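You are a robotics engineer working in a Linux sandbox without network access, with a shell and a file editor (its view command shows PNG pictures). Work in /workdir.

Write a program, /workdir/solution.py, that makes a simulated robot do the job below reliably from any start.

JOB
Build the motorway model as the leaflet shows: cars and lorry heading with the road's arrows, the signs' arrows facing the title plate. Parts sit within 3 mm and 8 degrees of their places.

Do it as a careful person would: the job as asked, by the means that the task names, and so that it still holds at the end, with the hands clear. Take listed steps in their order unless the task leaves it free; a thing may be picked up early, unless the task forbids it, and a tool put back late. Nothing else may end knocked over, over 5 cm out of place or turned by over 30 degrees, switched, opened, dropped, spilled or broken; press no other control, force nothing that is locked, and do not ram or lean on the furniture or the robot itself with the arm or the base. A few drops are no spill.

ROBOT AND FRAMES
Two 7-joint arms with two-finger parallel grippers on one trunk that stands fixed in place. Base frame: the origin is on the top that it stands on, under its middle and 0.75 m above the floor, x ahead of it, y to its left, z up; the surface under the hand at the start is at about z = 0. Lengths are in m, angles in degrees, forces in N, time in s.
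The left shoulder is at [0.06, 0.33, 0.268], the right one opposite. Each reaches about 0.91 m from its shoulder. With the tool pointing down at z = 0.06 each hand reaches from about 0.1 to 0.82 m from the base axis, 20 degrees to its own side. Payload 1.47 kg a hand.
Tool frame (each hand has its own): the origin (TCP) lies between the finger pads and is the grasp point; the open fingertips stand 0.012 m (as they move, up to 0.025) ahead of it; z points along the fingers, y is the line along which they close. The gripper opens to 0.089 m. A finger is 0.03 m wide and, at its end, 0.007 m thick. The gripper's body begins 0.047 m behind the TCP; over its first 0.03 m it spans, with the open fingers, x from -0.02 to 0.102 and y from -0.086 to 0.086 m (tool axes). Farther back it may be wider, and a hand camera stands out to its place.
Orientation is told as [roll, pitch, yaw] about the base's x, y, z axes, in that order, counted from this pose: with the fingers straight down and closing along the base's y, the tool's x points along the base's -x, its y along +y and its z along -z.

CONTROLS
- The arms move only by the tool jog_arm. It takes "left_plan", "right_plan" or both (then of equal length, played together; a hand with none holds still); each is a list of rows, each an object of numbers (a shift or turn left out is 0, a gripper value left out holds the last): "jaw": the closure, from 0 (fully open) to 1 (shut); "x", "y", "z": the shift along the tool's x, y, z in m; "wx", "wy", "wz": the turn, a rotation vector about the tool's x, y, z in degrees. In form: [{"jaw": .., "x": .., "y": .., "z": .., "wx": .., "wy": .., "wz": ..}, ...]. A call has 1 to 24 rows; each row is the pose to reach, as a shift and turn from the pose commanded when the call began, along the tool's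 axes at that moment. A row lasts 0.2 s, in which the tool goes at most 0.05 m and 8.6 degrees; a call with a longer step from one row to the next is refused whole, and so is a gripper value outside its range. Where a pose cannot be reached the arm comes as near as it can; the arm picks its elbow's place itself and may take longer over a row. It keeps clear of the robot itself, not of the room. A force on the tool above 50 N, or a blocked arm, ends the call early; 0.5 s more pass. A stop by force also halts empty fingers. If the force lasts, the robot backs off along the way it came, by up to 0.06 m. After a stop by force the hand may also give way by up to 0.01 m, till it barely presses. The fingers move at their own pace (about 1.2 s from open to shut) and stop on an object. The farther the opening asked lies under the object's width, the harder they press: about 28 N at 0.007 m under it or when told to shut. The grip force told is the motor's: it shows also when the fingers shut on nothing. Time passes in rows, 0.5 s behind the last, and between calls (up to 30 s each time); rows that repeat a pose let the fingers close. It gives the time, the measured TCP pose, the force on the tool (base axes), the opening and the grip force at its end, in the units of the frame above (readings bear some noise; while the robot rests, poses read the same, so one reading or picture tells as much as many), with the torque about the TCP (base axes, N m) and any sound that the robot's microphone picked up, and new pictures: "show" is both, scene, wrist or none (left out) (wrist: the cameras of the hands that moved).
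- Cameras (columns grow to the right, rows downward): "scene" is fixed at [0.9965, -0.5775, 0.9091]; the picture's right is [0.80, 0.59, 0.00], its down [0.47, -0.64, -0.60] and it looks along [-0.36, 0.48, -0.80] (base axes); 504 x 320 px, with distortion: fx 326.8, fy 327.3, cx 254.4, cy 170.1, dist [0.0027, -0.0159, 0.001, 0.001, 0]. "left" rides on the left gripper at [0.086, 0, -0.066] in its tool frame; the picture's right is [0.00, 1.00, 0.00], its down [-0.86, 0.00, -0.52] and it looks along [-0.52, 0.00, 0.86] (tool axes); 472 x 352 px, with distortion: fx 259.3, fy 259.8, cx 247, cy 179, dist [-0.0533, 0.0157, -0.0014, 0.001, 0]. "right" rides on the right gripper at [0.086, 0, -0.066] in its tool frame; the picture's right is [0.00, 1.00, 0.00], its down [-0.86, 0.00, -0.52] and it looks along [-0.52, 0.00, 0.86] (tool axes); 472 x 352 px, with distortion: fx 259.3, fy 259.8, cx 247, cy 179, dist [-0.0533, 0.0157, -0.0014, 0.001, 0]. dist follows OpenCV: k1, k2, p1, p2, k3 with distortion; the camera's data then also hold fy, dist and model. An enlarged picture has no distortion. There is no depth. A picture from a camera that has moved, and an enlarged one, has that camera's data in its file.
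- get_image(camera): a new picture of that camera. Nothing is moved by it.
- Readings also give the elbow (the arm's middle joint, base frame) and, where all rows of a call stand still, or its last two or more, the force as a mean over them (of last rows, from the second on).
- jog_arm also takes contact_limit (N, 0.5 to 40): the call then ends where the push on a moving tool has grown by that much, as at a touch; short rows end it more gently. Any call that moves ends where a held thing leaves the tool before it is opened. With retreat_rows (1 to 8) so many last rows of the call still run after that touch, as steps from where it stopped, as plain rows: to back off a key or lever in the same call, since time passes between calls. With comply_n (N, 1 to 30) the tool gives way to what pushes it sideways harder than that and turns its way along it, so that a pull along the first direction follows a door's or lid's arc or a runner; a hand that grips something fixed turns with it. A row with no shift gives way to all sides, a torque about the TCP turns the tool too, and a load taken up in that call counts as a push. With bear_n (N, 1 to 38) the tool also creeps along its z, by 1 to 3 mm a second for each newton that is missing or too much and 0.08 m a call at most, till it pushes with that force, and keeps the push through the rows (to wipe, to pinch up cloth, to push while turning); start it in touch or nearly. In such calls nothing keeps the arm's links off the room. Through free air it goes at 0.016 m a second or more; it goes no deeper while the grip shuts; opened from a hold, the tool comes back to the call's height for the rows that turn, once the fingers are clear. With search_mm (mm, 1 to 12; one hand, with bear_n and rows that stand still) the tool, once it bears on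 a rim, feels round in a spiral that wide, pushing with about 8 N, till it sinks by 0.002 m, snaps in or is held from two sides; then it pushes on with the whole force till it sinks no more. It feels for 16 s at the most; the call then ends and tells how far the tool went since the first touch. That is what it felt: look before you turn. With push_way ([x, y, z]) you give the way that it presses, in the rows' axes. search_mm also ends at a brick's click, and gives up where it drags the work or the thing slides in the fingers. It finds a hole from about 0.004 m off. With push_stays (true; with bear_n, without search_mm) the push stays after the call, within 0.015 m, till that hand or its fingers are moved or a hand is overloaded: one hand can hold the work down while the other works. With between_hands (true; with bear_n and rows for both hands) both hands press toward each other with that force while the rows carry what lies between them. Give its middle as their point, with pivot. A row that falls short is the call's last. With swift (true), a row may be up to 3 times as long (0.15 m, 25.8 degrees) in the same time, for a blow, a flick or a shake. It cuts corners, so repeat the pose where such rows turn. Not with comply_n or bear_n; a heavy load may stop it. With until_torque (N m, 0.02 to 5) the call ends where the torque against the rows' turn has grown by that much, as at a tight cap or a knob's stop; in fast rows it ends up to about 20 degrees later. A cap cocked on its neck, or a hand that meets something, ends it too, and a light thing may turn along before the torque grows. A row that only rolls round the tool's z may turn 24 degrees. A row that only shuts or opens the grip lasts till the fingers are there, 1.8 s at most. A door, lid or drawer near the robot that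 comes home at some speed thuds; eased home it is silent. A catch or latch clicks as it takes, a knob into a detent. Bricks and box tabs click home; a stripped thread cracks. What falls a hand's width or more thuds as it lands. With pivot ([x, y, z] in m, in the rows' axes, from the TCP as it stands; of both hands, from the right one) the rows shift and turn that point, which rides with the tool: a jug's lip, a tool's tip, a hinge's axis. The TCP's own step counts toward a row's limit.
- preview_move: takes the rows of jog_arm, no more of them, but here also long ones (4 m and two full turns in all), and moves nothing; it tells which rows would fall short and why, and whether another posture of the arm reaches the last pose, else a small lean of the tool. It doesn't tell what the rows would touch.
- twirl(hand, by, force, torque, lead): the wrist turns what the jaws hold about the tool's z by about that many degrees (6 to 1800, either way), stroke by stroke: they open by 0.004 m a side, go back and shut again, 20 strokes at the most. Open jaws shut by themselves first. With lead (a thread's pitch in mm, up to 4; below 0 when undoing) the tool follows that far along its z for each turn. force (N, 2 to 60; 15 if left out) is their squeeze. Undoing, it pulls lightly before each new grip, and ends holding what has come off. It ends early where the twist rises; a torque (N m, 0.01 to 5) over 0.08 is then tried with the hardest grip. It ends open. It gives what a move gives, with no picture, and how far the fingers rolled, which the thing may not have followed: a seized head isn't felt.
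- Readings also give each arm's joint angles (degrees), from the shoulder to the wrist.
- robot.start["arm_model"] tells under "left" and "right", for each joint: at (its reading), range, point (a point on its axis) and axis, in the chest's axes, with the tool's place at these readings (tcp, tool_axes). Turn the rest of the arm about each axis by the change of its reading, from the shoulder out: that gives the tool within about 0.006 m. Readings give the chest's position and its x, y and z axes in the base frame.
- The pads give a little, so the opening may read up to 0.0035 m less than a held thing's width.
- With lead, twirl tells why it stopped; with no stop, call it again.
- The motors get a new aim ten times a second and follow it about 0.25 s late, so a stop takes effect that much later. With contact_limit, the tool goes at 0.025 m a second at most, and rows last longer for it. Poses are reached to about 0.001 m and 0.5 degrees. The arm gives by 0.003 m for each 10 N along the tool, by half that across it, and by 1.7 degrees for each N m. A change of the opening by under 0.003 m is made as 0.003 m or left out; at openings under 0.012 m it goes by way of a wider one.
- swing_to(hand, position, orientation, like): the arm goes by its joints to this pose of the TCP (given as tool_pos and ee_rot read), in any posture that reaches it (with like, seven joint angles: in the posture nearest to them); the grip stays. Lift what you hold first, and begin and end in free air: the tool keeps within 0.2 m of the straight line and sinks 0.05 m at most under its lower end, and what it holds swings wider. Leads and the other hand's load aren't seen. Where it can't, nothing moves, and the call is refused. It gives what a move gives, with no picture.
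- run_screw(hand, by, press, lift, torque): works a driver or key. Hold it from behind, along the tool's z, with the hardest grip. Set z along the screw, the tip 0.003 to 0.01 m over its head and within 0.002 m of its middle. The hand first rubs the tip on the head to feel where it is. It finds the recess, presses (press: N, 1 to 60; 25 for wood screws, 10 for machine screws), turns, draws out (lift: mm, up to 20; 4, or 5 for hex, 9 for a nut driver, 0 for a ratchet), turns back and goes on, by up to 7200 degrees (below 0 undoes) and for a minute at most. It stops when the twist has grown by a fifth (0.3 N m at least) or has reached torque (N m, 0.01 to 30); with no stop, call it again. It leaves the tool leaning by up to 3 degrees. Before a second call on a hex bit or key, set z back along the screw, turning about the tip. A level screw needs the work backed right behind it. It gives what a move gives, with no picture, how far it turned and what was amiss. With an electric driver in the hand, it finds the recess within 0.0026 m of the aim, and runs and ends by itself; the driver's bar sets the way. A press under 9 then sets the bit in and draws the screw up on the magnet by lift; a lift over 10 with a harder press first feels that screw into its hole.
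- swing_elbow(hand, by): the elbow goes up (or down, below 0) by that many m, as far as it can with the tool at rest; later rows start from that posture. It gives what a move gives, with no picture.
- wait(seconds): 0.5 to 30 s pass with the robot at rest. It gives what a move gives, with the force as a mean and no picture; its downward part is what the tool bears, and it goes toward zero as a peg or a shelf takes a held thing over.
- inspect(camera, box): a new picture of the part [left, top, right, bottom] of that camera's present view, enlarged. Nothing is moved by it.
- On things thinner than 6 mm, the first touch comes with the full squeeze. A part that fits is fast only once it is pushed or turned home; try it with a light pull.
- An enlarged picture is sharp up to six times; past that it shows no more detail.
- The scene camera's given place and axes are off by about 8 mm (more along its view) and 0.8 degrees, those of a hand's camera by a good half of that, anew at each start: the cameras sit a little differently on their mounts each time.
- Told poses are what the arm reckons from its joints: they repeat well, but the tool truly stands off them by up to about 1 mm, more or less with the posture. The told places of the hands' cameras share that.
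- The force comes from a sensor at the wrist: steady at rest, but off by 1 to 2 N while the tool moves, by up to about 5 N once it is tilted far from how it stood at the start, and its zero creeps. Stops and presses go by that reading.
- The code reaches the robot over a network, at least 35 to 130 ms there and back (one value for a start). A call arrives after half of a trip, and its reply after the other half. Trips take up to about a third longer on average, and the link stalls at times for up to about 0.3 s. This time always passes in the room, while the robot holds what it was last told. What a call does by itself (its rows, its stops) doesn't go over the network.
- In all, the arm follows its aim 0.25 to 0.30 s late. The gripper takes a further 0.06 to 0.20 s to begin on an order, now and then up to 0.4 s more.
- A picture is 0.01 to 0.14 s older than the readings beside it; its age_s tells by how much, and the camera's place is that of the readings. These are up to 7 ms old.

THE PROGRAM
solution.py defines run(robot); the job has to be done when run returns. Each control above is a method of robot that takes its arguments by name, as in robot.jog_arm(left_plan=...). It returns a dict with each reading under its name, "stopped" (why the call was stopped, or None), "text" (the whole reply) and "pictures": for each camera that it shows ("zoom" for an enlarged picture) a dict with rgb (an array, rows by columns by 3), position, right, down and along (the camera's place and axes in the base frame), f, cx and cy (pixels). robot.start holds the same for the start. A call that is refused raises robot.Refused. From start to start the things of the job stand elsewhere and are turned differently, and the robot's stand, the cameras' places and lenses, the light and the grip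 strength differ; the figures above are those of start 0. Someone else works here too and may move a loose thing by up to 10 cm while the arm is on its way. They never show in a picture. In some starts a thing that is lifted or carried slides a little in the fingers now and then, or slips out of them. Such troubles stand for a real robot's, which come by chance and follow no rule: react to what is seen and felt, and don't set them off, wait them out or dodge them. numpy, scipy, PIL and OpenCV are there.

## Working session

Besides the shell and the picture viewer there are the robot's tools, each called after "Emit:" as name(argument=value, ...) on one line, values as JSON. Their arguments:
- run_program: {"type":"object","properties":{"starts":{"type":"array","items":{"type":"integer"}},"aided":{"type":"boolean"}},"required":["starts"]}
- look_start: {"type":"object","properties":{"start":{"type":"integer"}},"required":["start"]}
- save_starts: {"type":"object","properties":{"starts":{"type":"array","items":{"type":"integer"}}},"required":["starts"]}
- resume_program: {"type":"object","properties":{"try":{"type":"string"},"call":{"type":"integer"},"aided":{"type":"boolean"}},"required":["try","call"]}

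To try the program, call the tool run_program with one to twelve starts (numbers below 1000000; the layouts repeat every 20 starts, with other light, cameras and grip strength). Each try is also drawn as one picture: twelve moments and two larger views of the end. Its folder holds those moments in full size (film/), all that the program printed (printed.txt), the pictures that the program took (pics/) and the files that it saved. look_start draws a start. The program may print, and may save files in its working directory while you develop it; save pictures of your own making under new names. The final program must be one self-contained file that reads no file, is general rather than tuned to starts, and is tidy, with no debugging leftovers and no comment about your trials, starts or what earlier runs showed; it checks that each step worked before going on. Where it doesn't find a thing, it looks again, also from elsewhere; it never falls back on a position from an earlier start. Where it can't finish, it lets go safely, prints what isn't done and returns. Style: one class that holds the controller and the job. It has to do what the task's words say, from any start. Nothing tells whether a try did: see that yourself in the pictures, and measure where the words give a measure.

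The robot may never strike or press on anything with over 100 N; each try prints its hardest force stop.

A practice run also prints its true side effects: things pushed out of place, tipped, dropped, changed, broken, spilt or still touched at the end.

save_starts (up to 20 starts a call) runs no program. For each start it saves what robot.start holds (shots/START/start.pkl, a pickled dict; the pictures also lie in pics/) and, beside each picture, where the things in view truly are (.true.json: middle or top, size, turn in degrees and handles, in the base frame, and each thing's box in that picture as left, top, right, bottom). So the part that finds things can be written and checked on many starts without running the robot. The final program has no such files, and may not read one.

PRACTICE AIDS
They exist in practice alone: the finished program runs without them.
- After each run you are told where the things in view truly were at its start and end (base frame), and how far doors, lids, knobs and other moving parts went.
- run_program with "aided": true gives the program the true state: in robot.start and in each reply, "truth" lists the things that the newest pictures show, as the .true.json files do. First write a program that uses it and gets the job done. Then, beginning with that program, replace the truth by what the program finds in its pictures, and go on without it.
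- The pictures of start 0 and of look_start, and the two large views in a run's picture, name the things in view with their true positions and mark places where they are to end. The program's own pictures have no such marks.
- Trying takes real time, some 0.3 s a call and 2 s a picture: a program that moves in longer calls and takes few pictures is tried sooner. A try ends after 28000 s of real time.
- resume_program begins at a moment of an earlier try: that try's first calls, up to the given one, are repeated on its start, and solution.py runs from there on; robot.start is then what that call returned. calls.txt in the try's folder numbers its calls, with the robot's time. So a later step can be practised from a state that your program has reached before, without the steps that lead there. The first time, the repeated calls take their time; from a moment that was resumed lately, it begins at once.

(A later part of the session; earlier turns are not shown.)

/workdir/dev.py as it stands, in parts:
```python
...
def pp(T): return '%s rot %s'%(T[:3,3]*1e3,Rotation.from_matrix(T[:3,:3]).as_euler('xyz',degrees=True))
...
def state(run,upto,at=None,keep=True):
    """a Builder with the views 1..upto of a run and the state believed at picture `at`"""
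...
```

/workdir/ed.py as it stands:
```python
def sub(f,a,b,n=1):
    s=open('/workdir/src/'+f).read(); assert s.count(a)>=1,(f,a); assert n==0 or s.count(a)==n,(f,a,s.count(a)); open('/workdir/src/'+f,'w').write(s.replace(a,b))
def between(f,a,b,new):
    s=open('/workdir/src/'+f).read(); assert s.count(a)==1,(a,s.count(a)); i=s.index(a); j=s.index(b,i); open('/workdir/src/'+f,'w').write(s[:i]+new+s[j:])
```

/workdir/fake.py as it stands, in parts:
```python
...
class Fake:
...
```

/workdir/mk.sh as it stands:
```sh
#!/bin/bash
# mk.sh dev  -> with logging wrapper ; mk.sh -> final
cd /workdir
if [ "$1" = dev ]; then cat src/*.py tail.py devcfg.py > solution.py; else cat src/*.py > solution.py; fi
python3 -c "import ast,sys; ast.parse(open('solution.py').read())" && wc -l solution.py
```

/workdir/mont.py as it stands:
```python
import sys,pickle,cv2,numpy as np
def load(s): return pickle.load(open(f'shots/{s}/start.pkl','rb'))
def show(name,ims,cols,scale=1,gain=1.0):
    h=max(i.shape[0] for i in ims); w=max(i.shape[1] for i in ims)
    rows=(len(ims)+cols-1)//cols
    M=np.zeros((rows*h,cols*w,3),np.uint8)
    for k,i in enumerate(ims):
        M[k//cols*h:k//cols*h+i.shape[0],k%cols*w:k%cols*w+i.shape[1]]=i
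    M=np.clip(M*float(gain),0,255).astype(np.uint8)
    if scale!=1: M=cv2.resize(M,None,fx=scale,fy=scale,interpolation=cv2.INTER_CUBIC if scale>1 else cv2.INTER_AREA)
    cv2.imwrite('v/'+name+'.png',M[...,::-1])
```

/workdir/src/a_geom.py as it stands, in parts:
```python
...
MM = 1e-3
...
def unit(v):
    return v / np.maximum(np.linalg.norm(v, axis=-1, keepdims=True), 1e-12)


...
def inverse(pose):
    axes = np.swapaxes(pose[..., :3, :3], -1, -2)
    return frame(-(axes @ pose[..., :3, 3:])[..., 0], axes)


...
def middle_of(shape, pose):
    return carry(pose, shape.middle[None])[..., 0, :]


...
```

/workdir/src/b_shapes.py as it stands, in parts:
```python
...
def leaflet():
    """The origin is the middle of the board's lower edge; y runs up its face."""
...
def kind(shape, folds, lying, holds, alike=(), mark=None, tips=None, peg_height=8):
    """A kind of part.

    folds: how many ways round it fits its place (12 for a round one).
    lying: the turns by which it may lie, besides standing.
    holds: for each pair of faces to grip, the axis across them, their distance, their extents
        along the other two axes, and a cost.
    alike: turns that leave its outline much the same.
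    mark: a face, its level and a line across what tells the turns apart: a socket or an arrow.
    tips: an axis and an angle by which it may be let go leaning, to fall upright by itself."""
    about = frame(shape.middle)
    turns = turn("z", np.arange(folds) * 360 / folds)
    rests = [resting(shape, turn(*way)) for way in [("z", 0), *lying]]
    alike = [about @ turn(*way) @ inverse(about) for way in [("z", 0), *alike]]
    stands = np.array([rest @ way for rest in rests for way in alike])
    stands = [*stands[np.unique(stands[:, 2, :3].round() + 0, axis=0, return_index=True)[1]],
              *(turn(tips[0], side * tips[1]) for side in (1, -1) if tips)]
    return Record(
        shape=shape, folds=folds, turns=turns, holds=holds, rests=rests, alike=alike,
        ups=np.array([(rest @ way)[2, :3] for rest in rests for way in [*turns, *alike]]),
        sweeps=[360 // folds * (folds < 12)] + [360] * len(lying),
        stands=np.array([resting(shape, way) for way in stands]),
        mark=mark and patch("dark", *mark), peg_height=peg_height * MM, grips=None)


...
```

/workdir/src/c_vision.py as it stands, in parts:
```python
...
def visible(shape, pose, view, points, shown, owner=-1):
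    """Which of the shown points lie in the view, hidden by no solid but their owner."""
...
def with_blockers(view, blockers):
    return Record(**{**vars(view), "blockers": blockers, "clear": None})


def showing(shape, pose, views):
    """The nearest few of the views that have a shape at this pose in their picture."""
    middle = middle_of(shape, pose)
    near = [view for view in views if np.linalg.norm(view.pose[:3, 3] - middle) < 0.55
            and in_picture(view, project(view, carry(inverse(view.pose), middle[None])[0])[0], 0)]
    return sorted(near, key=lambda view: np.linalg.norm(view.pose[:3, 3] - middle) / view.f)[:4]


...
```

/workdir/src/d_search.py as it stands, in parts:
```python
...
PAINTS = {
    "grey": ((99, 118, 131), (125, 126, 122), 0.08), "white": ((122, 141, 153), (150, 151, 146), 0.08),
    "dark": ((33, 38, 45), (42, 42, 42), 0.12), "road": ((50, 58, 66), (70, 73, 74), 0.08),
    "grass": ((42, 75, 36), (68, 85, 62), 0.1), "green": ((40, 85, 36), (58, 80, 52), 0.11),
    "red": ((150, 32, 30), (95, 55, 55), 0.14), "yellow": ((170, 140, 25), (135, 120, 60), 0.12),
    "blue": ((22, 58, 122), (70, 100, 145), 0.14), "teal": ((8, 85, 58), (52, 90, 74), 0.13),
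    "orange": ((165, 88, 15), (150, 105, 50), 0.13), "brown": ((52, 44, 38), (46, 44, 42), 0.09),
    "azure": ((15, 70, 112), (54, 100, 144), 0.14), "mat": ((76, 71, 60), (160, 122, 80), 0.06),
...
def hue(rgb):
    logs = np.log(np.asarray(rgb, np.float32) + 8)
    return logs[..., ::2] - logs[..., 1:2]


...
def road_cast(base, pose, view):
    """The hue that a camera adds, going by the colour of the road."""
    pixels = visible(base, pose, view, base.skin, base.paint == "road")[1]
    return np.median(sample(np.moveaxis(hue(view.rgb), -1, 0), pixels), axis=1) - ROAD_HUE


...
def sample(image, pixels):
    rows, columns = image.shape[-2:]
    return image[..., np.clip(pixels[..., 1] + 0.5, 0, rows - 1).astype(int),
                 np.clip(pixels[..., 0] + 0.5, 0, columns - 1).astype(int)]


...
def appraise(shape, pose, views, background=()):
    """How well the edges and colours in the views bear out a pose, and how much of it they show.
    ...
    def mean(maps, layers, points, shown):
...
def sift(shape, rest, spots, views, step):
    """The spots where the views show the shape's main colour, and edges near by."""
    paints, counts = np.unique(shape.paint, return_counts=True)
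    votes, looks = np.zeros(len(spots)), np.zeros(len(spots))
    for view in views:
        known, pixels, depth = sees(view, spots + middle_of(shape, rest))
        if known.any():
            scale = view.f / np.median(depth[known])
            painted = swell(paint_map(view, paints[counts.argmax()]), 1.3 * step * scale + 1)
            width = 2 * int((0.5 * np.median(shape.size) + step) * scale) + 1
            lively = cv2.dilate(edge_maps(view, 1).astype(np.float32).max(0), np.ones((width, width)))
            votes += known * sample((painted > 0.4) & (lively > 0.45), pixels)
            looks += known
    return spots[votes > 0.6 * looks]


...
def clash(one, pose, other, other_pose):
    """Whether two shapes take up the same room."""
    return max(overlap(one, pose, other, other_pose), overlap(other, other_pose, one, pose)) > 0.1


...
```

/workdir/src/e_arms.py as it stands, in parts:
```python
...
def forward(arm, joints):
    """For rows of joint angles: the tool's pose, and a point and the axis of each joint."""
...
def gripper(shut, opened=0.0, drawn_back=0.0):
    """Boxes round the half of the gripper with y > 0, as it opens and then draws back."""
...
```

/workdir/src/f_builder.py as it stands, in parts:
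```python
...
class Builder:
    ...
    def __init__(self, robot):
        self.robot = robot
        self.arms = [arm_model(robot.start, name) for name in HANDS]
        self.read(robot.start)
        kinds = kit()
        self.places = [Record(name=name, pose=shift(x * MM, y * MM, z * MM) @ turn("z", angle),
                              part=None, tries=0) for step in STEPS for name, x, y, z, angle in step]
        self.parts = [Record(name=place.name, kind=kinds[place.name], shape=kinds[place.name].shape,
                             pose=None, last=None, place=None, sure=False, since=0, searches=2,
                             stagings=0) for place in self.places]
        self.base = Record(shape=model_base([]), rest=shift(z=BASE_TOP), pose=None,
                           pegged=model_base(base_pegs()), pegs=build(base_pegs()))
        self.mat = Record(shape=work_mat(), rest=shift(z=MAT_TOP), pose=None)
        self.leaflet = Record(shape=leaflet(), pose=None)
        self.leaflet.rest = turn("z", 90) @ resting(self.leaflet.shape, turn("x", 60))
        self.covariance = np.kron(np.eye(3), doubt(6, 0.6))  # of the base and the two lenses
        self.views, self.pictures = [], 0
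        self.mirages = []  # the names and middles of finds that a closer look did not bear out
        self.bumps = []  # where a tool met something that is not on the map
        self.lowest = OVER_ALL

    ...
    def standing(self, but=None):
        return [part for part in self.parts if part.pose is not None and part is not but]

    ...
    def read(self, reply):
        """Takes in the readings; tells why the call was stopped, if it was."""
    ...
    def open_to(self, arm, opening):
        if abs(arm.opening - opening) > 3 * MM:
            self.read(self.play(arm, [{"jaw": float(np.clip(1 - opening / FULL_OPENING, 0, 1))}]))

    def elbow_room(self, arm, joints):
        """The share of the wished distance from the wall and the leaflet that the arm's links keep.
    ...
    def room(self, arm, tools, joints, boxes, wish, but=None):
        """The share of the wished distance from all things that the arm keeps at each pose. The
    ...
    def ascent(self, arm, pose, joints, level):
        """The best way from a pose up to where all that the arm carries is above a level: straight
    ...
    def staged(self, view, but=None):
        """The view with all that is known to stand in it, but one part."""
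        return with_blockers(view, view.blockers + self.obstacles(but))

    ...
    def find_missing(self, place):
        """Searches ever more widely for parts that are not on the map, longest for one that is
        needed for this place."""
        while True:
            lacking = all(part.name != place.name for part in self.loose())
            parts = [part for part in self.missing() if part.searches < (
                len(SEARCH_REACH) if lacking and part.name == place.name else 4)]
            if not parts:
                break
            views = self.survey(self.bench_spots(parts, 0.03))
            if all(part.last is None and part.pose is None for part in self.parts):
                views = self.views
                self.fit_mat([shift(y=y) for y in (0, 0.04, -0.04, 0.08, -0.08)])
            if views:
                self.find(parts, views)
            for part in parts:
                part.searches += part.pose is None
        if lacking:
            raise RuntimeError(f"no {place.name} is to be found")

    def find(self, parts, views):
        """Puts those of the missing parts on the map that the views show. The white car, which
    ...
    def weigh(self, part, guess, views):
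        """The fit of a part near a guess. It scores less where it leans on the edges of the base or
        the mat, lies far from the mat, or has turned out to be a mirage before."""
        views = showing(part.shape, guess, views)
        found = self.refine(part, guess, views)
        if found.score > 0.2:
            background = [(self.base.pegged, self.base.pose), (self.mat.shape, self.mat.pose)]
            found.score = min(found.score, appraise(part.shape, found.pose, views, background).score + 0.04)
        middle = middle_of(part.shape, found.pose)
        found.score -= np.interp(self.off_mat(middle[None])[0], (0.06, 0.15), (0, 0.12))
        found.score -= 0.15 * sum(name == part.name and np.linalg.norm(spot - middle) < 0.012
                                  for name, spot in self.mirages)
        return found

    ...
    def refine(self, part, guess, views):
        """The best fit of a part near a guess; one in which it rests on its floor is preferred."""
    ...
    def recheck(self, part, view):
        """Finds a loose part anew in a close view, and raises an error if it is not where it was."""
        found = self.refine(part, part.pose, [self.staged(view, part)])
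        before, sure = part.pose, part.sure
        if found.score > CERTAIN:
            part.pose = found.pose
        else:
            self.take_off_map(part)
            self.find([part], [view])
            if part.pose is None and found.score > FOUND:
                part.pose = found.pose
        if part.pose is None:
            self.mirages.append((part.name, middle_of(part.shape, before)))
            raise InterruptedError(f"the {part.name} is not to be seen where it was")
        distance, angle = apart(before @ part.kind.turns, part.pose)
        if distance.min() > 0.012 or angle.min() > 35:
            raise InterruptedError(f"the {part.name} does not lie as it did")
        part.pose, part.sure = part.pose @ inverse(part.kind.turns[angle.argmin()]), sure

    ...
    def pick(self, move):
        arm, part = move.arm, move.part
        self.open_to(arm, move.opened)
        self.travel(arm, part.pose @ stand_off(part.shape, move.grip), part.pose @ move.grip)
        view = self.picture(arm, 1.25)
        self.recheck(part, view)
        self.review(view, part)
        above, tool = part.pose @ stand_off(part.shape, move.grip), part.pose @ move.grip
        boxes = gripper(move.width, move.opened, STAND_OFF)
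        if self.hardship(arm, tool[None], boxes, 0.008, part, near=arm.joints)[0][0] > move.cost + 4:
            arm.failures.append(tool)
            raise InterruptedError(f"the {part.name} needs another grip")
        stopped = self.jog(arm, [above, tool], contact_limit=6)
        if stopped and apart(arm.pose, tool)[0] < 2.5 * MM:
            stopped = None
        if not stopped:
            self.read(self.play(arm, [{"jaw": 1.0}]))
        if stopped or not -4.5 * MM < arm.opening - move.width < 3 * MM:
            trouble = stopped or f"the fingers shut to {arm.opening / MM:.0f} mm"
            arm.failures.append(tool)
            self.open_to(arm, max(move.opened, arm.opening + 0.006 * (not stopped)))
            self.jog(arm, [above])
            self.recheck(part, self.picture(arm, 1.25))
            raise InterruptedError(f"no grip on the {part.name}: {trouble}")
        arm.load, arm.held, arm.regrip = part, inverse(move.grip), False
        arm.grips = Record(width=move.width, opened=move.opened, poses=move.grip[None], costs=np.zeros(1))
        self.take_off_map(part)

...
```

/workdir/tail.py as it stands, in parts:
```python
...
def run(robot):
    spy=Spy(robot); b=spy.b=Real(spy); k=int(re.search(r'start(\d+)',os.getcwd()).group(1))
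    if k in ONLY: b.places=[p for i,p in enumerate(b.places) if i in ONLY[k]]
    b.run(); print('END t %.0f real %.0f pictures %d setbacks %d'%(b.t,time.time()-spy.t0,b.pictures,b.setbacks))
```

```bash
cd /workdir; cat > t_find.py <<'EOF'
from dev import *
import re,os
def survey_state(R):
    txt=open(f'runs/{R}/printed.txt').read(); N=int(re.search(r' find (\d+) views',txt).group(1))
    b=state(R,N,at=N+1,keep=False); cast={}
    for v in b.views[1:9]:
        k=visible(b.base.shape,b.base.pose,b.staged(v),b.base.shape.skin,b.base.shape.paint=='road')[0]
        if k.mean()>.05: cast.setdefault(v.arm.name,[]).append(road_cast(b.base.shape,b.base.pose,b.staged(v)))
    for v in b.views: v.cast=np.nanmean(cast[v.arm.name],0)
    true={}
    for n in range(N+1,400):
        if not os.path.exists(f'runs/{R}/dev/{n:03d}.pkl'): break
        d=pickle.load(open(f'runs/{R}/dev/{n:03d}.pkl','rb'))
        for i,q in enumerate(d['parts']):
            held=any(a['load']==i for a in d['arms'].values())
            if held: true.setdefault(i,[None,0])[1]=1
            if q[1] is not None and not true.get(i,[0,0])[1]: true[i]=[q[1],0]
    return b,{i:t[0] for i,t in true.items()}
RUNS='010_start28 010_start29 011_start40 011_start44 012_start22 012_start25 012_start35 013_start45 013_start48 013_start55 013_start56'.split()
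if __name__=='__main__':
    for R in RUNS:
        b,T=survey_state(R); bare=[with_blockers(v,v.blockers+[(b.leaflet.shape,b.leaflet.pose)]) for v in b.views]
        for i in (14,15,16):
            p=b.parts[i]
            if T.get(i) is None: continue
            sv=showing(p.shape,T[i],bare); f=b.refine(p,T[i],sv); out=[]; col=[c for c in np.unique(p.shape.paint) if c!='grey'][0]
            for v in sv:
                a=appraise(p.shape,f.pose,[v])
                k,px,_=visible(p.shape,f.pose,v,p.shape.skin,(p.shape.paint==col)&((p.shape.normals*unit((inverse(f.pose)@v.pose)[:3,3]-p.shape.skin)).sum(1)>.25))
                if len(px): c=np.median(sample(np.moveaxis(v.rgb,-1,0),px),1); out.append('e%.2f c%.2f h(%.2f,%.2f) L%d'%(a.edges,a.colours,*(hue(c)-v.cast),c.mean()))
            print(R[4:],col,'%.2f'%f.score,' | '.join(out),flush=True)
EOF
OMP_NUM_THREADS=1 python3 t_find.py; python3 -c "
from dev import *
for k,v in PAINTS.items(): print(k,hue(v[0]),hue(v[1]),v[2])"
```

```text
start28 blue 0.51 e0.69 c0.69 h(-0.33,0.47) L67 | e0.59 c0.66 h(-0.27,0.45) L55 | e0.76 c0.75 h(-0.34,0.47) L62 | e0.46 c0.70 h(-0.32,0.47) L35
start28 teal 0.52 e0.48 c0.68 h(-0.61,-0.13) L68 | e0.59 c0.89 h(-0.71,-0.23) L57 | e0.52 c0.84 h(-0.73,-0.23) L58 | e0.63 c0.94 h(-0.97,-0.26) L47
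start28 orange 0.29 e0.51 c0.58 h(0.33,-0.56) L59 | e0.54 c0.70 h(0.36,-0.65) L60 | e0.53 c0.49 h(0.26,-0.23) L69 | e0.02 c0.20 h(-0.01,-0.00) L35
start29 blue 0.54 e0.74 c0.59 h(-0.22,0.38) L43 | e0.67 c0.78 h(-0.40,0.48) L54 | e0.61 c0.78 h(-0.26,0.43) L58 | e0.63 c0.69 h(-0.23,0.37) L55
start29 teal 0.65 e0.73 c0.79 h(-0.76,-0.19) L53 | e0.72 c0.77 h(-0.71,-0.16) L54 | e0.75 c0.91 h(-0.85,-0.27) L45 | e0.70 c0.70 h(-0.78,-0.16) L50
start29 orange 0.49 e0.70 c0.62 h(0.34,-0.43) L78 | e0.68 c0.27 h(0.33,-0.39) L79 | e0.64 c0.69 h(0.36,-0.54) L66 | e0.55 c0.70 h(0.36,-0.60) L65
start40 blue 0.59 e0.59 c0.84 h(-0.33,0.46) L80 | e0.73 c0.89 h(-0.46,0.52) L42 | e0.65 c0.84 h(-0.39,0.48) L67 | e0.55 c0.82 h(-0.33,0.41) L43
start40 teal 0.52 e0.62 c0.79 h(-0.60,-0.18) L61 | e0.63 c0.92 h(-0.61,-0.20) L48 | e0.61 c0.57 h(-0.42,-0.13) L60 | e0.49 c0.93 h(-0.94,-0.24) L38
start40 orange 0.54 e0.63 c0.85 h(0.41,-0.71) L55 | e0.65 c0.57 h(0.32,-0.54) L77 | e0.48 c0.72 h(0.45,-0.83) L35 | e0.61 c0.81 h(0.40,-0.65) L69
start44 blue 0.47 e0.74 c0.83 h(-0.43,0.53) L64 | e0.47 c0.73 h(-0.35,0.49) L58 | e0.43 c0.79 h(-0.30,0.48) L66 | e0.49 c0.87 h(-0.49,0.50) L30
start44 teal 0.51 e0.63 c0.88 h(-0.73,-0.25) L37 | e0.61 c0.78 h(-0.71,-0.15) L68 | e0.52 c0.69 h(-0.51,-0.12) L76 | e0.53 c0.87 h(-0.70,-0.24) L41
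start44 orange 0.44 e0.85 c0.62 h(0.37,-0.53) L106 | e0.70 c0.71 h(0.46,-0.73) L60 | e0.52 c0.92 h(0.41,-0.84) L81 | e0.12 c0.72 h(0.39,-0.63) L90
start22 blue 0.71 e0.73 c0.92 h(-0.41,0.45) L33 | e0.77 c0.77 h(-0.47,0.50) L41 | e0.75 c0.90 h(-0.58,0.50) L28 | e0.76 c0.86 h(-0.64,0.52) L25
start22 teal 0.62 e0.73 c0.72 h(-0.56,-0.17) L50 | e0.76 c0.70 h(-0.52,-0.22) L31 | e0.70 c0.76 h(-0.82,-0.29) L24 | e0.71 c0.65 h(-0.92,-0.22) L41
start22 orange 0.64 e0.66 c0.91 h(0.43,-0.84) L66 | e0.73 c0.65 h(0.38,-0.62) L44 | e0.77 c0.75 h(0.45,-0.92) L36 | e0.73 c0.76 h(0.45,-0.97) L41
start25 blue 0.63 e0.65 c0.74 h(-0.39,0.50) L73 | e0.68 c0.94 h(-0.56,0.55) L41 | e0.67 c0.82 h(-0.25,0.36) L97 | e0.66 c0.87 h(-0.29,0.33) L67
start25 teal 0.63 e0.70 c0.75 h(-0.62,-0.16) L67 | e0.68 c0.92 h(-0.87,-0.26) L32 | e0.63 c0.89 h(-0.91,-0.27) L35 | e0.66 c0.89 h(-0.92,-0.27) L33
start25 orange 0.43 e0.64 c0.73 h(0.38,-0.65) L83 | e0.69 c0.56 h(0.36,-0.49) L92 | e0.59 c0.38 h(0.24,-0.22) L109 | e0.45 c0.39 h(0.24,-0.24) L123
start35 blue 0.56 e0.62 c0.79 h(-0.53,0.58) L37 | e0.62 c0.88 h(-0.52,0.56) L40 | e0.60 c0.84 h(-0.58,0.59) L39
start35 teal 0.64 e0.71 c0.80 h(-0.73,-0.19) L54 | e0.76 c0.77 h(-0.56,-0.19) L43 | e0.73 c0.72 h(-0.51,-0.17) L40 | e0.70 c0.84 h(-0.76,-0.24) L37
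start45 blue 0.61 e0.69 c0.82 h(-0.38,0.48) L78 | e0.65 c0.84 h(-0.28,0.42) L74 | e0.70 c0.78 h(-0.23,0.32) L82 | e0.66 c0.83 h(-0.27,0.41) L30
start45 teal 0.62 e0.65 c0.87 h(-0.83,-0.29) L29 | e0.65 c0.86 h(-0.80,-0.29) L29 | e0.70 c0.84 h(-0.88,-0.30) L28 | e0.69 c0.85 h(-0.90,-0.30) L28
start45 orange 0.46 e0.64 c0.75 h(0.40,-0.71) L89 | e0.69 c0.67 h(0.39,-0.56) L93 | e0.57 c0.41 h(0.25,-0.21) L107 | e0.55 c0.36 h(0.25,-0.22) L118
start48 blue 0.57 e0.62 c0.82 h(-0.36,0.47) L55 | e0.72 c0.61 h(-0.24,0.39) L50 | e0.58 c0.78 h(-0.34,0.46) L55 | e0.81 c0.79 h(-0.32,0.46) L57
start48 teal 0.61 e0.68 c0.90 h(-0.74,-0.23) L40 | e0.66 c0.88 h(-0.79,-0.24) L40 | e0.60 c0.90 h(-0.89,-0.24) L37 | e0.64 c0.91 h(-0.75,-0.22) L38
start48 orange 0.48 e0.70 c0.58 h(0.47,-0.74) L77 | e0.59 c0.60 h(0.46,-0.77) L76 | e0.76 c0.49 h(0.34,-0.33) L70 | e0.58 c0.50 h(0.32,-0.32) L67
start55 blue 0.55 e0.69 c0.87 h(-0.48,0.52) L51 | e0.50 c0.76 h(-0.50,0.55) L37 | e0.62 c0.84 h(-0.50,0.53) L34 | e0.65 c0.88 h(-0.45,0.50) L53
start55 teal 0.60 e0.65 c0.78 h(-0.75,-0.17) L49 | e0.65 c0.92 h(-1.00,-0.20) L50 | e0.65 c0.86 h(-0.79,-0.17) L58 | e0.58 c0.91 h(-1.09,-0.22) L55
start55 orange 0.37 e0.61 c0.69 h(0.37,-0.60) L68 | e0.56 c0.46 h(0.36,-0.49) L49 | e0.59 c0.41 h(0.22,-0.27) L66 | e0.48 c0.40 h(0.33,-0.45) L82
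start56 blue 0.59 e0.80 c0.87 h(-0.41,0.47) L34 | e0.60 c0.71 h(-0.28,0.40) L44 | e0.67 c0.83 h(-0.33,0.44) L40 | e0.60 c0.70 h(-0.36,0.52) L82
start56 teal 0.45 e0.67 c0.42 h(-0.32,-0.11) L51 | e0.71 c0.72 h(-0.70,-0.17) L71 | e0.62 c0.71 h(-0.61,-0.11) L70 | e0.63 c0.40 h(-0.34,-0.07) L64
start56 orange 0.53 e0.54 c0.79 h(0.39,-0.58) L80 | e0.73 c0.90 h(0.47,-0.98) L44 | e0.50 c0.62 h(0.37,-0.66) L81 | e0.73 c0.90 h(0.40,-0.87) L64
grey [-0.163  0.098] [-0.007 -0.03 ] 0.08
white [-0.136  0.077] [-0.006 -0.032] 0.08
dark [-0.115  0.142] [0. 0.] 0.12
road [-0.129  0.114] [-0.038  0.012] 0.08
grass [-0.507 -0.635] [-0.202 -0.284] 0.1
green [-0.661 -0.748] [-0.288 -0.383] 0.11
red [ 1.374 -0.051] [0.492 0.   ] 0.14
yellow [ 0.185 -1.501] [ 0.111 -0.633] 0.12
blue [-0.788  0.678] [-0.325  0.348] 0.14
teal [-1.76  -0.343] [-0.491 -0.178] 0.13
orange [ 0.589 -1.429] [ 0.335 -0.667] 0.13
brown [ 0.143 -0.123] [ 0.038 -0.039] 0.09
azure [-1.221  0.431] [-0.555  0.342] 0.14
mat [ 0.061 -0.15 ] [ 0.256 -0.39 ] 0.06
```

```bash
cd /workdir; cat > t1.py <<'EOF'
from ed import *
D='d_search.py'
sub(D,'(70, 100, 145), 0.14), "teal": ((8, 85, 58), (52, 90, 74), 0.13)','(74, 100, 145), 0.14), "teal": ((8, 85, 58), (58, 90, 78), 0.13)')
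sub(D,'(150, 105, 50), 0.13)','(150, 110, 77), 0.13)')
sub(D,'votes > 0.6 * looks','votes > 0.49 * looks')
EOF
python3 t1.py
cat > t2.py <<'EOF'
from t_find import *
for R in RUNS[int(sys.argv[1])::2]:
    b,T=survey_state(R); t=time.time(); W={}
    w=b.weigh
    def weigh(part,guess,views):
        f=w(part,guess,views); W.setdefault(part.name,[]).append(f); return f
    b.weigh=weigh
    b.find(b.parts,b.views); out=[]
    for i,p in enumerate(b.parts):
        ts=[T[j] for j,q in enumerate(b.parts) if q.name==p.name and T.get(j) is not None]
        if p.pose is None: out.append(p.name+' MISSING'); continue
        m=middle_of(p.shape,p.pose); d=min([np.linalg.norm(middle_of(p.shape,x)-m) for x in ts],default=1)
        sc=[f.score for f in W[p.name] if f.pose is p.pose][0]
        mine=[middle_of(q.shape,q.pose) for q in b.parts if q.name==p.name and q.pose is not None]
        false=max([f.score for f in W[p.name] if min(np.linalg.norm(middle_of(p.shape,f.pose)-x) for x in mine)>.025 and f.share>.4 and not any(clash(p.shape,f.pose,q.shape,q.pose) for q in b.standing())],default=0)
        if d>.008 or sc<.48 or false>.3: out.append('%s %.2f(false %.2f)%s'%(p.name,sc,false,' OFF %d,%d'%tuple(m[:2]*1e3) if d>.008 else ''))
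    print(R,'%.0fs'%(time.time()-t),'; '.join(out),flush=True)
EOF
export OMP_NUM_THREADS=1 OPENBLAS_NUM_THREADS=1; (timeout 570 python3 t2.py 0 > o0.txt 2>&1 & timeout 570 python3 t2.py 1 > o1.txt 2>&1; wait); cat o0.txt o1.txt
```

```text
010_start28 97s hedge MISSING; hedge MISSING; white car 0.41(false 0.12) OFF 672,-653; yellow car MISSING; red car MISSING; lorry 0.45(false 0.00); container MISSING; tree MISSING; tree MISSING; tree MISSING; orange sign MISSING
011_start40 104s white car 0.63(false 0.39); post 0.48(false 0.29); lamp 0.61(false 0.37); lamp 0.57(false 0.37)
012_start22 101s white car 0.59(false 0.45); post 0.59(false 0.31); post 0.46(false 0.31); lamp 0.67(false 0.33); lamp 0.64(false 0.33)
012_start35 110s hedge 0.81(false 0.00) OFF 351,-4; white car 0.59(false 0.49); lorry 0.64(false 0.32); post 0.68(false 0.33); post 0.58(false 0.33); beam 0.65(false 0.30); orange sign 0.39(false -0.05) OFF 581,-789
013_start48 104s white car 0.45(false 0.36); tree 0.46(false 0.06); post 0.68(false 0.32); post 0.66(false 0.32); lamp 0.72(false 0.43); lamp 0.61(false 0.43)
010_start29 100s white car 0.65(false 0.41); post 0.57(false 0.33); post 0.52(false 0.33)
011_start44 101s white car 0.73(false 0.38); yellow car 0.46(false 0.00); red car 0.45(false 0.14); post 0.56(false 0.30); post 0.57(false 0.30); blue sign 0.48(false 0.00); orange sign 0.47(false 0.10)
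012_start25 105s white car 0.64(false 0.43); tree 0.64(false 0.00) OFF 648,202; post 0.64(false 0.43); post 0.58(false 0.43)
013_start45 101s white car 0.69(false 0.40); container 0.64(false 0.00) OFF 554,410; post 0.57(false 0.38); post 0.57(false 0.38)
013_start55 99s hedge 0.72(false -0.08) OFF 351,-4; white car 0.57(false 0.34)
```

```bash
cd /workdir; cat > t1.py <<'EOF'
from ed import *
F='f_builder.py'
sub(F,'''        found.score -= 0.15 * sum(name == part.name and np.linalg.norm(spot - middle) < 0.012
                                  for name, spot in self.mirages)
''','''        found.score -= 0.15 * sum(name == part.name and np.linalg.norm(spot - middle) < 0.012
                                  for name, spot in self.mirages if part.searches < 4)
''')
sub(F,'''        found = self.refine(part, part.pose, [self.staged(view, part)])
        before''','''        found = self.weigh(part, part.pose, [self.staged(view, part)])
        before''')
sub(F,'''            arm.failures.append(tool)
            self.open_to(arm, max(''','''            arm.failures.append(tool)
            if arm.opening < MM:
                self.mirages.append((part.name, middle_of(part.shape, part.pose)))
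            self.open_to(arm, max(''')
sub(F,'''        """Finds a loose part anew in a close view, and raises an error if it is not where it was."""
''','''        """Finds a loose part anew in a close view, and raises an error if it is not where it was."""
        part.searches = 0
''')
EOF
python3 t1.py; sed -n 1,200p fake.py | cut -c1-200 | head -120
```

```text
from dev import *
import dev
from truth import things
from mont import load
import copy
COL={k:np.array(v[0],float) for k,v in PAINTS.items()}; COL['mat']=np.array([105.,88,68]); COL['table']=np.array([165.,175,188]); COL['white']=np.array([175.,185,190])
_build=dev.build
def keep(solids,marks=(),*a,**k):
    r=_build(solids,marks,*a,**k); r.solids=list(solids); r.marks=list(marks); return r
dev.build=keep
DIRS=unit(np.array([d for d in product((-1,0,1),repeat=3) if any(d)],float))
def faces(shape):
    if not hasattr(shape,'faces'):
        shape.faces=[]
        for b in shape.solids:
            P=b.corners if b.rounding==0 else (b.corners[:,None]+b.rounding*DIRS).reshape(-1,3)
            h=ConvexHull(P); shape.faces.append((P[h.simplices],h.equations[:,:3],b.colour))
    return shape.faces
def render(items,cam,f,c,size,rng):
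    S=2; im=np.zeros((size[1]*S,size[0]*S,3),np.uint8)+110; back=inverse(cam); L=unit(np.array([.3,.4,1]))
    def poly(P,col):
        if (P[:,2]<.01).all(): return
        if (P[:,2]<.01).any():
            Q=[]
            for a,b in zip(P,np.roll(P,-1,0)):
                if a[2]>=.01: Q.append(a)
                if (a[2]>=.01)!=(b[2]>=.01): Q.append(a+(b-a)*(.01-a[2])/(b[2]-a[2]))
            P=np.array(Q)
        u=(P[:,:2]/P[:,2:]*f+c+.5)*S-.5
        if (u.max(0)<0).any() or (u.min(0)>np.array(size)*S).any(): return
        cen=u.mean(0); u=u-.35*np.sign(u-cen)*(np.abs(u-cen)>.5)
        cv2.fillPoly(im,[np.round(np.clip(u,-1e5,1e5)*16).astype(np.int32)],[float(x) for x in col],cv2.LINE_8,4)
    todo=[]
    for shape,pose,layer in items:
        T=back@pose; d0=np.linalg.norm(middle_of(shape,T))
        for k,(tri,n,col) in enumerate(faces(shape)):
            lay=layer if layer>=9 or k==0 else 9
            todo.append((lay,-np.linalg.norm(carry(T,tri.reshape(-1,3).mean(0)[None])) if lay==9 and layer<9 else -d0,carry(pose,tri.reshape(-1,3))[:,2].mean(),len(todo),shape,T,pose,k))
    for lay,_,_,_,shape,T,pose,k in sorted(todo,key=lambda t:t[:4]):
        tri,n,col=shape.faces[k]; P=carry(T,tri.reshape(-1,3)).reshape(-1,3,3); nn=n@T[:3,:3].T
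        sh=.72+.38*(n@pose[:3,:3].T@L)
        for j in np.flatnonzero((nn*P[:,0]).sum(1)<0): poly(P[j],COL[col]*sh[j])
        for m in shape.marks:
            if not inside(shape.planes[k],m.corners.mean(0)[None],.6*MM)[0]: continue
            C=m.corners
            if len(C)==2: a=np.cross(unit(C[1]-C[0]),m.normal)*.9*MM; C=np.array([C[0]+a,C[1]+a,C[1]-a,C[0]-a])
            Q=carry(T,C)
            if (T[:3,:3]@m.normal)@Q[0]<0: poly(Q,COL[m.colour]*(.72+.38*(pose[:3,:3]@m.normal@L))*(1.3 if m.colour=='grey' else 1))
    im=cv2.resize(im,size,interpolation=cv2.INTER_AREA).astype(np.float32)
    return np.clip(cv2.GaussianBlur(im,(0,0),.5)+rng.normal(0,1.5,im.shape),0,255).astype(np.uint8)
class Refused(Exception): pass
class Fake:
    Refused=Refused
    def __init__(s,k,trouble=0,seed=0):
        s.rng=rng=np.random.default_rng(k+100*seed); s.trouble=trouble; st=load(k); s.K=dev.kit(); s.t=0; s.npic=0; s.ncall=0; s.events=[]
        T=things(k); B=[t for t in T if t['name']=='base'][0]
        sy=-.3 if k in(4,8,14,15,17,18) else {6:-.05,7:.05,13:-.05,19:-.05}.get(k,0); sx=-.05*(k==19)
        s.base=shift(*B['centre'][:2],.022)@turn('z',B['yaw']); s.mat=shift(.522+sx,sy,.006)
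        s.sh=dict(base=dev.model_base(dev.base_pegs()),mat=dev.work_mat(),leaf=dev.leaflet(),table=keep([block('table',900,2400,(-30,0))],(),50,100),pegs=keep(dev.base_pegs()))
        s.leaf=shift(0,0,.002)@pickle.load(open('/workdir/leaves.pkl','rb'))[k]; s.table=shift(.27+sx,0,0)
        s.rack=np.array([[(.05+sx,-.75+sy,0),(.275+sx,-.45+sy,.16)],[(.05+sx,-.75+sy,0),(.25+sx,-.55+sy,.28)],[(.48+sx,-.74+sy,0),(.62+sx,-.6+sy,.04)]])
        s.parts=[]
        for t in T:
            if t['name'] not in s.K: continue
            kd=s.K[t['name']]; c=np.array(t['centre'])
            R=turn('z',t['yaw'])@(kd.rests[1] if t['tilt']>60 else np.eye(4))
            if 1<t['tilt']<60:
                d=c[:2]-s.mat[:2,3]; ax=np.argmax(np.abs(d)-[.16,.44]); R=turn('yx'[ax],t['tilt']*np.sign(d[ax])*(1,-1)[ax])@R
            P=frame(c-middle_of(kd.shape,R))@R
            if not 1<t['tilt']<60: P[2,3]+=s.floor(c[None])[0]-carry(P,kd.shape.corners)[:,2].min()
            s.parts.append(Record(name=t['name'],kind=kd,shape=kd.shape,pose=P,home=None))
        for n in ['beam','blue sign','green sign','orange sign']+['lamp']*(2-sum(p.name=='lamp' for p in s.parts)):
            kd=s.K[n]
            while True:
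                c=np.array([rng.uniform(.39,.47 if n=='beam' else .66)+sx,rng.uniform(-.42,-.17)+sy,.006]); P=frame(c)@turn('z',rng.uniform(0,360))
                if s.free(kd.shape,P,.025): break
            s.parts.append(Record(name=n,kind=kd,shape=kd.shape,pose=P,home=None))
        for n,kd in s.K.items():
            if 'sign' in n: kd.shape.marks.append(patch('white','-y',-1.5,oblong(0,27,4,18)))
            elif kd.mark or 'car' in n: kd.shape.marks.append(patch('dark','-z',0,oblong(0,0,6.7,16.7)))
        s.places=[Record(name=n,pose=shift(x*MM,y*MM,z*MM)@turn('z',a)) for step in STEPS for n,x,y,z,a in step]
        s.arms={h:arm_model(st,h) for h in HANDS}
        for a in s.arms.values():
            a.q=a.zero.copy(); a.pose=a.tool.copy(); a.w=.089; a.lens=nudged(np.eye(4),np.r_[rng.normal(0,.003,3),rng.normal(0,.005,3)]); a.load=None
        s.st=st; s.start=dict(st,**s.reply(None)); s.start['pictures']=dict(st['pictures'],scene=s.pic('scene'))
    def free(s,shape,P,gap,but=None):
        c=carry(P,shape.cloud)
        return all(box_gap(carry(inverse(q),c),b).min()>gap for q,b in [(p.pose,p.shape.box) for p in s.parts if p is not but]+[(s.base,s.sh['base'].box),(s.leaf,LEAFLET_BULK),(np.eye(4),s.rack)])
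    def floor(s,P):
        h=np.zeros(len(P))
        for T,half,z in((s.mat,(.16,.44),.006),(s.base,(.13,.13),.022)): h[(np.abs(carry(inverse(T),P)[:,:2])<half).all(1)]=z
        return h
    def reply(s,stopped):
        r=dict(stopped=stopped,t=s.t,text='',pictures={}); s.ncall+=1
        for h,a in s.arms.items():
            r.update({h+'_tool_pos':a.pose[:3,3].round(4).tolist(),h+'_ee_rot':Rotation.from_matrix((a.pose@DOWN)[:3,:3]).as_euler('xyz',degrees=True).round(1).tolist(),h+'_joint angles':np.degrees(a.
        return r
    def pic(s,h,box=None):
        p=s.st['pictures'][h]; size=p['rgb'].shape[1::-1]; f=p['f']; c=np.array([p['cx'],p['cy']]); s.npic+=1
        if box: z=size[0]/(box[2]-box[0]); f*=z; c=(c-box[:2])*z
        told=camera_pose(p) if h=='scene' else s.arms[h].pose@s.arms[h].mount
        cam=told@(s.arms[h].lens if h!='scene' else nudged(np.eye(4),np.array([.005,-.005,.008,.008,-.008,.004])))
        it=[(s.sh['table'],s.table,0),(s.sh['mat'],s.mat,1),(s.sh['base'],s.base,2),(s.sh['leaf'],s.leaf,3)]+[(q.shape,q.pose,11 if h!='scene' and q is s.arms[h].load else 9) for q in s.parts]
        if h!='scene':
            w=s.arms[h].w/MM; tip=fingertip(w*MM)/MM
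            it.append((keep([block('dark',30,sorted((k*w/2,k*(w/2+8))),(tip-50,tip)) for k in(1,-1)],(),30,50),s.arms[h].pose,10))
        return dict(rgb=render(it,cam,f,c,size,s.rng),f=f,cx=c[0],cy=c[1],position=told[:3,3],right=told[:3,0],down=told[:3,1],along=told[:3,2])
    def get_image(s,camera): return dict(pictures={camera:s.pic(camera)})
    def inspect(s,camera,box): return dict(pictures={'zoom':s.pic(camera,box)})
    def wait(s,seconds): s.t+=seconds; return s.reply(None)
    def note(s,txt):
        if txt not in s.events[-3:]: s.events.append(txt); print('   !!',txt)
    def seat_of(s,p):
        for pl in s.places:
            if pl.name!=p.name: continue
            for G in s.base@pl.pose@p.kind.turns:
                o=offset(G,p.pose)
                if np.linalg.norm(o[:2])<.012 and o[2]<.02 and np.linalg.norm(o[3:])<.3:
                    e=np.linalg.norm((carry(p.pose,p.shape.box[0]*[.9,.9,0])-carry(G,p.shape.box[0]*[.9,.9,0]))[:,:2],axis=1).max() if p.name=='beam' else np.linalg.norm(o[:2])
                    return G,o[2],e,pl
```

```bash
cd /workdir; cat > t1.py <<'EOF'
from ed import *
F='f_builder.py'
sub(F,'''        found.score -= 0.15 * sum(name == part.name and np.linalg.norm(spot - middle) < 0.012
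                                  for name, spot in self.mirages if part.searches < 4)
''','''        found.score -= 0.15 * sum(np.linalg.norm(spot - middle) < 0.012 for spot in part.kind.mirages)
''')
sub(F,'''where it was."""
        part.searches = 0
''','''where it was."""
''')
sub(F,'self.mirages.append((part.name, middle_of(part.shape, part.pose)))','part.kind.mirages.append(middle_of(part.shape, part.pose))')
sub(F,'self.mirages.append((part.name, middle_of(part.shape, before)))','part.kind.mirages.append(middle_of(part.shape, before))')
sub(F,'''        self.mirages = []  # the names and middles of finds that a closer look did not bear out
''','')
sub(F,'''                part.searches += part.pose is None
''','''                part.searches += part.pose is None
                if part.searches == 4:
                    part.kind.mirages.clear()
''')
sub('b_shapes.py','peg_height=peg_height * MM, grips=None)','peg_height=peg_height * MM, grips=None,\n        mirages=[])  # where a closer look did not bear out a find')
EOF
python3 t1.py; ./mk.sh dev; export OMP_NUM_THREADS=1 OPENBLAS_NUM_THREADS=1; (timeout 570 python3 fake.py 5,8 > o0.txt 2>&1 & timeout 570 python3 fake.py 0,18 1 > o1.txt 2>&1; wait); grep -E "==|!!|Giving|Error|Setback" o0.txt o1.txt | cut -c1-200
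```

```text
2219 solution.py
o0.txt:== layout 5 home 19 robot t 560 cpu 185 pics 91 calls 361 [] flipped steps 66
o0.txt:Giving up: maximum recursion depth exceeded
o0.txt:== layout 8 home 0 robot t 0 cpu 1 pics 1 calls 1 [] flipped steps 0
o1.txt:Setback: the left arm did not get there: no free way
o1.txt:Setback: the left arm did not get there: no free way
o1.txt:Setback: the left arm did not get there: no free way
o1.txt:Setback: no pose to go to
o1.txt:Setback: no pose to go to
o1.txt:Setback: no pose to go to
o1.txt:Setback: no pose to go to
o1.txt:Setback: the yellow car does not lie as it did
o1.txt:== layout 0 home 19 robot t 674 cpu 184 pics 103 calls 412 [] flipped steps 45
o1.txt:Giving up: maximum recursion depth exceeded
o1.txt:== layout 18 home 0 robot t 0 cpu 1 pics 1 calls 1 [] flipped steps 0
```

```bash
cd /workdir; tail -22 fake.py | cut -c1-260; grep -n -B6 -A3 "no free way" o1.txt | cut -c1-200 | head -50
```

```text
            if 'jaw' in r:
                w=.089*(1-r['jaw']); s.t+=1
                if w>a.w and a.load:
                    st=s.seat_of(a.load)
                    if st and st[1]<.004 and st[2]<.0016: a.load.pose=st[0]; a.load.home=st[3]
                    else: s.settle(a.load)
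                    a.load=None
                if w<a.w:
                    for p in s.parts:
                        c=carry(inverse(a.pose)@p.pose,p.shape.skin); c=c[(np.abs(c[:,0])<.015)&(np.abs(c[:,1])<a.w/2)&(c[:,2]<fingertip(a.w))&(c[:,2]>-.03)]
                        if len(c) and r['jaw']==1:
                            Ra=(inverse(a.pose)@p.pose)[:3,:3]; y=Ra[:,np.argmax(np.abs(Ra[1]))]; y=y*np.sign(y[1])
                            fix=frame(axes=Rotation.align_vectors([[0,1,0]],[y])[0].as_matrix()) if p.name!='tree' else np.eye(4); fix=frame(c.mean(0))@fix@frame(-c.mean(0)); c=carry(fix,c)
                            a.held=shift(y=-(c[:,1].max()+c[:,1].min())/2)@fix@inverse(a.pose)@p.pose; w=np.ptp(c[:,1])-.001; a.load=p; p.pose=a.pose@a.held; break
                a.w=max(w,0)
        return s.reply(None)
if __name__=='__main__':
    tr=float(sys.argv[2]) if len(sys.argv)>2 else 0; seed=int(sys.argv[3]) if len(sys.argv)>3 else 0
    for k in map(int,sys.argv[1].split(',')):
        r=Fake(k,tr,seed); t=time.time(); exec(open('/workdir/tail.py').read().split('#--run')[0],dev.__dict__)
        b=dev.Logged(r); b.run()
        print('== layout',k,'home',sum(p.home is not None for p in r.parts),'robot t %.0f cpu %.0f pics %d calls %d'%(r.t,time.time()-t,r.npic,r.ncall),r.events,'flipped steps',getattr(r,'flips',0))
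11- mat 0.49 (521.9 -0.3 6.0 | 0.0 0.0 0.0) leaf (335.1 -75.9 2.0 | 60.0 0.0 89.6)
12- mat 0.59 (522.0 0.0 6.0 | 0.0 0.0 0.0) leaf (335.1 -75.9 2.0 | 60.0 0.0 89.6)
13- find 24 views 86s: hedge 384,233,3/0, hedge 304,236,-11/0, hedge 439,329,10/0, white car 610,180,-168/0, yellow car 587,327,29/0, red car 704,67,-109/90, lorry 458,512,43/0, container 708,288,172/
14-  ways 0.86/up1/m0.00 0.86/up0/m0.00 0.87/up0/m0.00 0.87/up-1/m-1.00 [17, 16, 12, 11]
15- recheck p25 0.88 (-0.0 -0.1 -0.0 | -0.0 0.0 0.2)
16-  ways 0.87/up1/m0.00 0.87/up0/m0.00 0.87/up0/m-1.00 0.87/up-1/m-1.00 [25, 17, 16, 12]
17:Setback: the left arm did not get there: no free way
18-  ways 0.87/up1/m0.00 0.87/up0/m0.00 0.87/up0/m-1.00 0.87/up-1/m-1.00 [25, 17, 16, 12]
19:Setback: the left arm did not get there: no free way
20-  ways 0.87/up1/m0.00 0.87/up0/m0.00 0.87/up0/m-1.00 0.87/up-1/m-1.00 [25, 17, 16, 12]
21:Setback: the left arm did not get there: no free way
22-  ways 0.87/up1/m0.00 0.87/up0/m0.00 0.87/up0/m-1.00 0.87/up-1/m-1.00 [25, 17, 16, 12]
23- ident hedge 1 looks (384.1 233.0 6.1 | 0.0 -0.0 3.8)
24-  ways 0.82/up1/m0.00 0.81/up0/m0.00 0.81/up0/m-1.00 0.81/up-1/m-1.00 [25, 17, 12, 11]
```

```bash
cd /workdir; python3 - <<'EOF'
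s=open('fake.py').read()
s=s.replace("""    for k in map(int,sys.argv[1].split(',')):
        r=Fake(k,tr,seed); t=time.time(); exec(open('/workdir/tail.py').read().split('#--run')[0],dev.__dict__)
""","""    exec(open('/workdir/tail.py').read().split('#--run')[0],dev.__dict__)
    for k in map(int,sys.argv[1].split(',')):
        r=Fake(k,tr,seed); t=time.time()
""")
open('fake.py','w').write(s)
EOF
cat > t2.py <<'EOF'
from fake import *
exec(open('/workdir/tail.py').read().split('#--run')[0],dev.__dict__)
class B(dev.Logged):
    def route(s,arm,goal,joints):
        r=super().route(arm,goal,joints)
        if not np.isfinite(r.cost):
            print('NOWAY from',pp(arm.pose),np.degrees(arm.joints).round(),'to',pp(goal),np.degrees(joints).round())
            boxes=gripper(arm.opening)
            for level in np.arange(s.lowest,.42,.055):
                up,down=s.ascent(arm,arm.pose,arm.joints,level),s.ascent(arm,goal,joints,level)
                if np.isfinite(up.cost+down.cost):
                    way=np.linspace(up.joints,down.joints,12); tools=forward(arm,way)[0]
                    print('  %.2f up %.1f down %.1f'%(level,up.cost,down.cost),s.room(arm,tools,way,boxes,.03).round(1),s.elbow_room(arm,way).round(1))
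                else: print('  %.2f'%level,up.cost,down.cost)
            s.n=getattr(s,'n',0)+1
            if s.n==3: raise SystemExit
        return r
B(Fake(0,1,0)).run()
EOF
export OMP_NUM_THREADS=1 OPENBLAS_NUM_THREADS=1; (timeout 570 python3 fake.py 8,18 1 > o0.txt 2>&1 & timeout 570 python3 t2.py > o1.txt 2>&1; wait); grep -E "==|!!|Giving|Error|Setback" o0.txt | cut -c1-200; grep -A7 NOWAY o1.txt
```

```text
Setback: no pose to go to
Setback: no pose to go to
Setback: no pose to go to
Setback: the hedge does not lie as it did
Setback: the tree does not lie as it did
Setback: the blue sign does not go onto its peg
== layout 8 home 19 robot t 639 cpu 192 pics 104 calls 418 [] flipped steps 100
Setback: the lorry does not lie as it did
Setback: the green sign does not lie as it did
== layout 18 home 19 robot t 592 cpu 176 pics 99 calls 386 [] flipped steps 133
NOWAY from [252.7 559.8 427.8] rot [180.   0. -25.] [-50. -30.  -0. 112.   0.  98. -75.] to [322.608 232.985 180.198] rot [180.   7. 180.] [  48.  -46.  -25.  161.  -25.   58. -138.]
  0.11 up 0.0 down 0.0 [1.9 1.5 1.1 0.7 0.4 0.2 0.1 0.1 0.1 0.3 0.6 1. ] [1.9 1.5 1.1 0.7 0.4 0.2 0.1 0.1 0.1 0.3 0.6 1. ]
  0.17 up 0.0 down 0.0 [1.9 1.5 1.1 0.7 0.4 0.2 0.1 0.1 0.1 0.3 0.6 1. ] [1.9 1.5 1.1 0.7 0.4 0.2 0.1 0.1 0.1 0.3 0.6 1. ]
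  0.22 up 0.0 down 0.0 [ 1.9  1.4  1.   0.7  0.4  0.1 -0.  -0.   0.   0.2  0.5  0.9] [ 1.9  1.4  1.   0.7  0.4  0.1 -0.  -0.   0.   0.2  0.5  0.9]
  0.28 up 0.0 down 0.0 [ 1.9  1.4  1.   0.6  0.3  0.1 -0.  -0.   0.   0.2  0.5  1. ] [ 1.9  1.4  1.   0.6  0.3  0.1 -0.  -0.   0.   0.2  0.5  1. ]
  0.33 up 0.0 down 0.0 [1.9 1.4 1.  0.7 0.4 0.2 0.1 0.  0.1 0.4 0.7 1.1] [1.9 1.4 1.  0.7 0.4 0.2 0.1 0.  0.1 0.4 0.7 1.1]
  0.39 up 0.0 down 0.1 [1.9 1.5 1.1 0.7 0.5 0.3 0.2 0.2 0.3 0.5 0.9 1.3] [1.9 1.5 1.1 0.7 0.5 0.3 0.2 0.2 0.3 0.5 0.9 1.3]
Setback: the left arm did not get there: no free way
--
NOWAY from [252.7 559.8 427.8] rot [180.   0. -25.] [-50. -30.  -0. 112.   0.  98. -75.] to [261.301 162.103 294.879] rot [-180.    7. -150.] [  46.  -46.   -0.  144.   -7.   80. -103.]
  0.11 up 0.0 down 0.0 [1.9 1.5 1.1 0.8 0.5 0.3 0.1 0.1 0.1 0.3 0.5 0.9] [1.9 1.5 1.1 0.8 0.5 0.3 0.1 0.1 0.1 0.3 0.5 0.9]
  0.17 up 0.0 down 0.0 [1.9 1.5 1.1 0.8 0.5 0.3 0.1 0.1 0.1 0.3 0.5 0.9] [1.9 1.5 1.1 0.8 0.5 0.3 0.1 0.1 0.1 0.3 0.5 0.9]
  0.22 up 0.0 down 0.0 [1.9 1.5 1.1 0.8 0.5 0.3 0.1 0.1 0.1 0.3 0.5 0.9] [1.9 1.5 1.1 0.8 0.5 0.3 0.1 0.1 0.1 0.3 0.5 0.9]
  0.28 up 0.0 down 0.0 [1.9 1.5 1.1 0.8 0.5 0.3 0.1 0.1 0.1 0.3 0.5 0.9] [1.9 1.5 1.1 0.8 0.5 0.3 0.1 0.1 0.1 0.3 0.5 0.9]
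  0.33 up 0.0 down 0.0 [1.9 1.5 1.1 0.8 0.5 0.3 0.2 0.2 0.2 0.4 0.6 1. ] [1.9 1.5 1.1 0.8 0.5 0.3 0.2 0.2 0.2 0.4 0.6 1. ]
  0.39 up 0.0 down 0.0 [1.9 1.5 1.2 0.9 0.6 0.4 0.3 0.3 0.4 0.5 0.8 1.1] [1.9 1.5 1.2 0.9 0.6 0.4 0.3 0.3 0.4 0.5 0.8 1.1]
Setback: the left arm did not get there: no free way
--
NOWAY from [252.7 559.8 427.8] rot [180.   0. -25.] [-50. -30.  -0. 112.   0.  98. -75.] to [330.843 263.717 180.198] rot [180.   7. 150.] [  70.  -67.  -50.  159.  -48.   75. -156.]
  0.11 up 0.0 down 0.0 [ 1.9  1.3  0.7  0.2 -0.2 -0.5 -0.6 -0.4 -0.1  0.4  1.1  1.3] [ 1.9  1.3  0.7  0.2 -0.2 -0.5 -0.6 -0.4 -0.1  0.4  1.1  1.3]
  0.17 up 0.0 down 0.0 [ 1.9  1.3  0.7  0.2 -0.2 -0.5 -0.6 -0.4 -0.1  0.4  1.1  1.3] [ 1.9  1.3  0.7  0.2 -0.2 -0.5 -0.6 -0.4 -0.1  0.4  1.1  1.3]
  0.22 up 0.0 down 0.1 [ 1.9  1.3  0.7  0.2 -0.2 -0.5 -0.5 -0.4 -0.1  0.5  1.2  1.4] [ 1.9  1.3  0.7  0.2 -0.2 -0.5 -0.5 -0.4 -0.1  0.5  1.2  1.4]
  0.28 up 0.0 down 0.2 [ 1.9  1.3  0.7  0.2 -0.2 -0.4 -0.4 -0.3  0.1  0.6  1.2  1.4] [ 1.9  1.3  0.7  0.2 -0.2 -0.4 -0.4 -0.3  0.1  0.6  1.2  1.4]
  0.33 up 0.0 down 0.4 [ 1.9  1.3  0.7  0.3 -0.1 -0.3 -0.3 -0.1  0.3  0.8  1.3  1.5] [ 1.9  1.3  0.7  0.3 -0.1 -0.3 -0.3 -0.1  0.3  0.8  1.3  1.5]
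  0.39 up 0.0 down 0.5 [ 1.9  1.3  0.8  0.4  0.  -0.1 -0.1  0.1  0.5  1.   1.3  1.5] [ 1.9  1.3  0.8  0.4  0.  -0.1 -0.1  0.1  0.5  1.   1.3  1.5]
```

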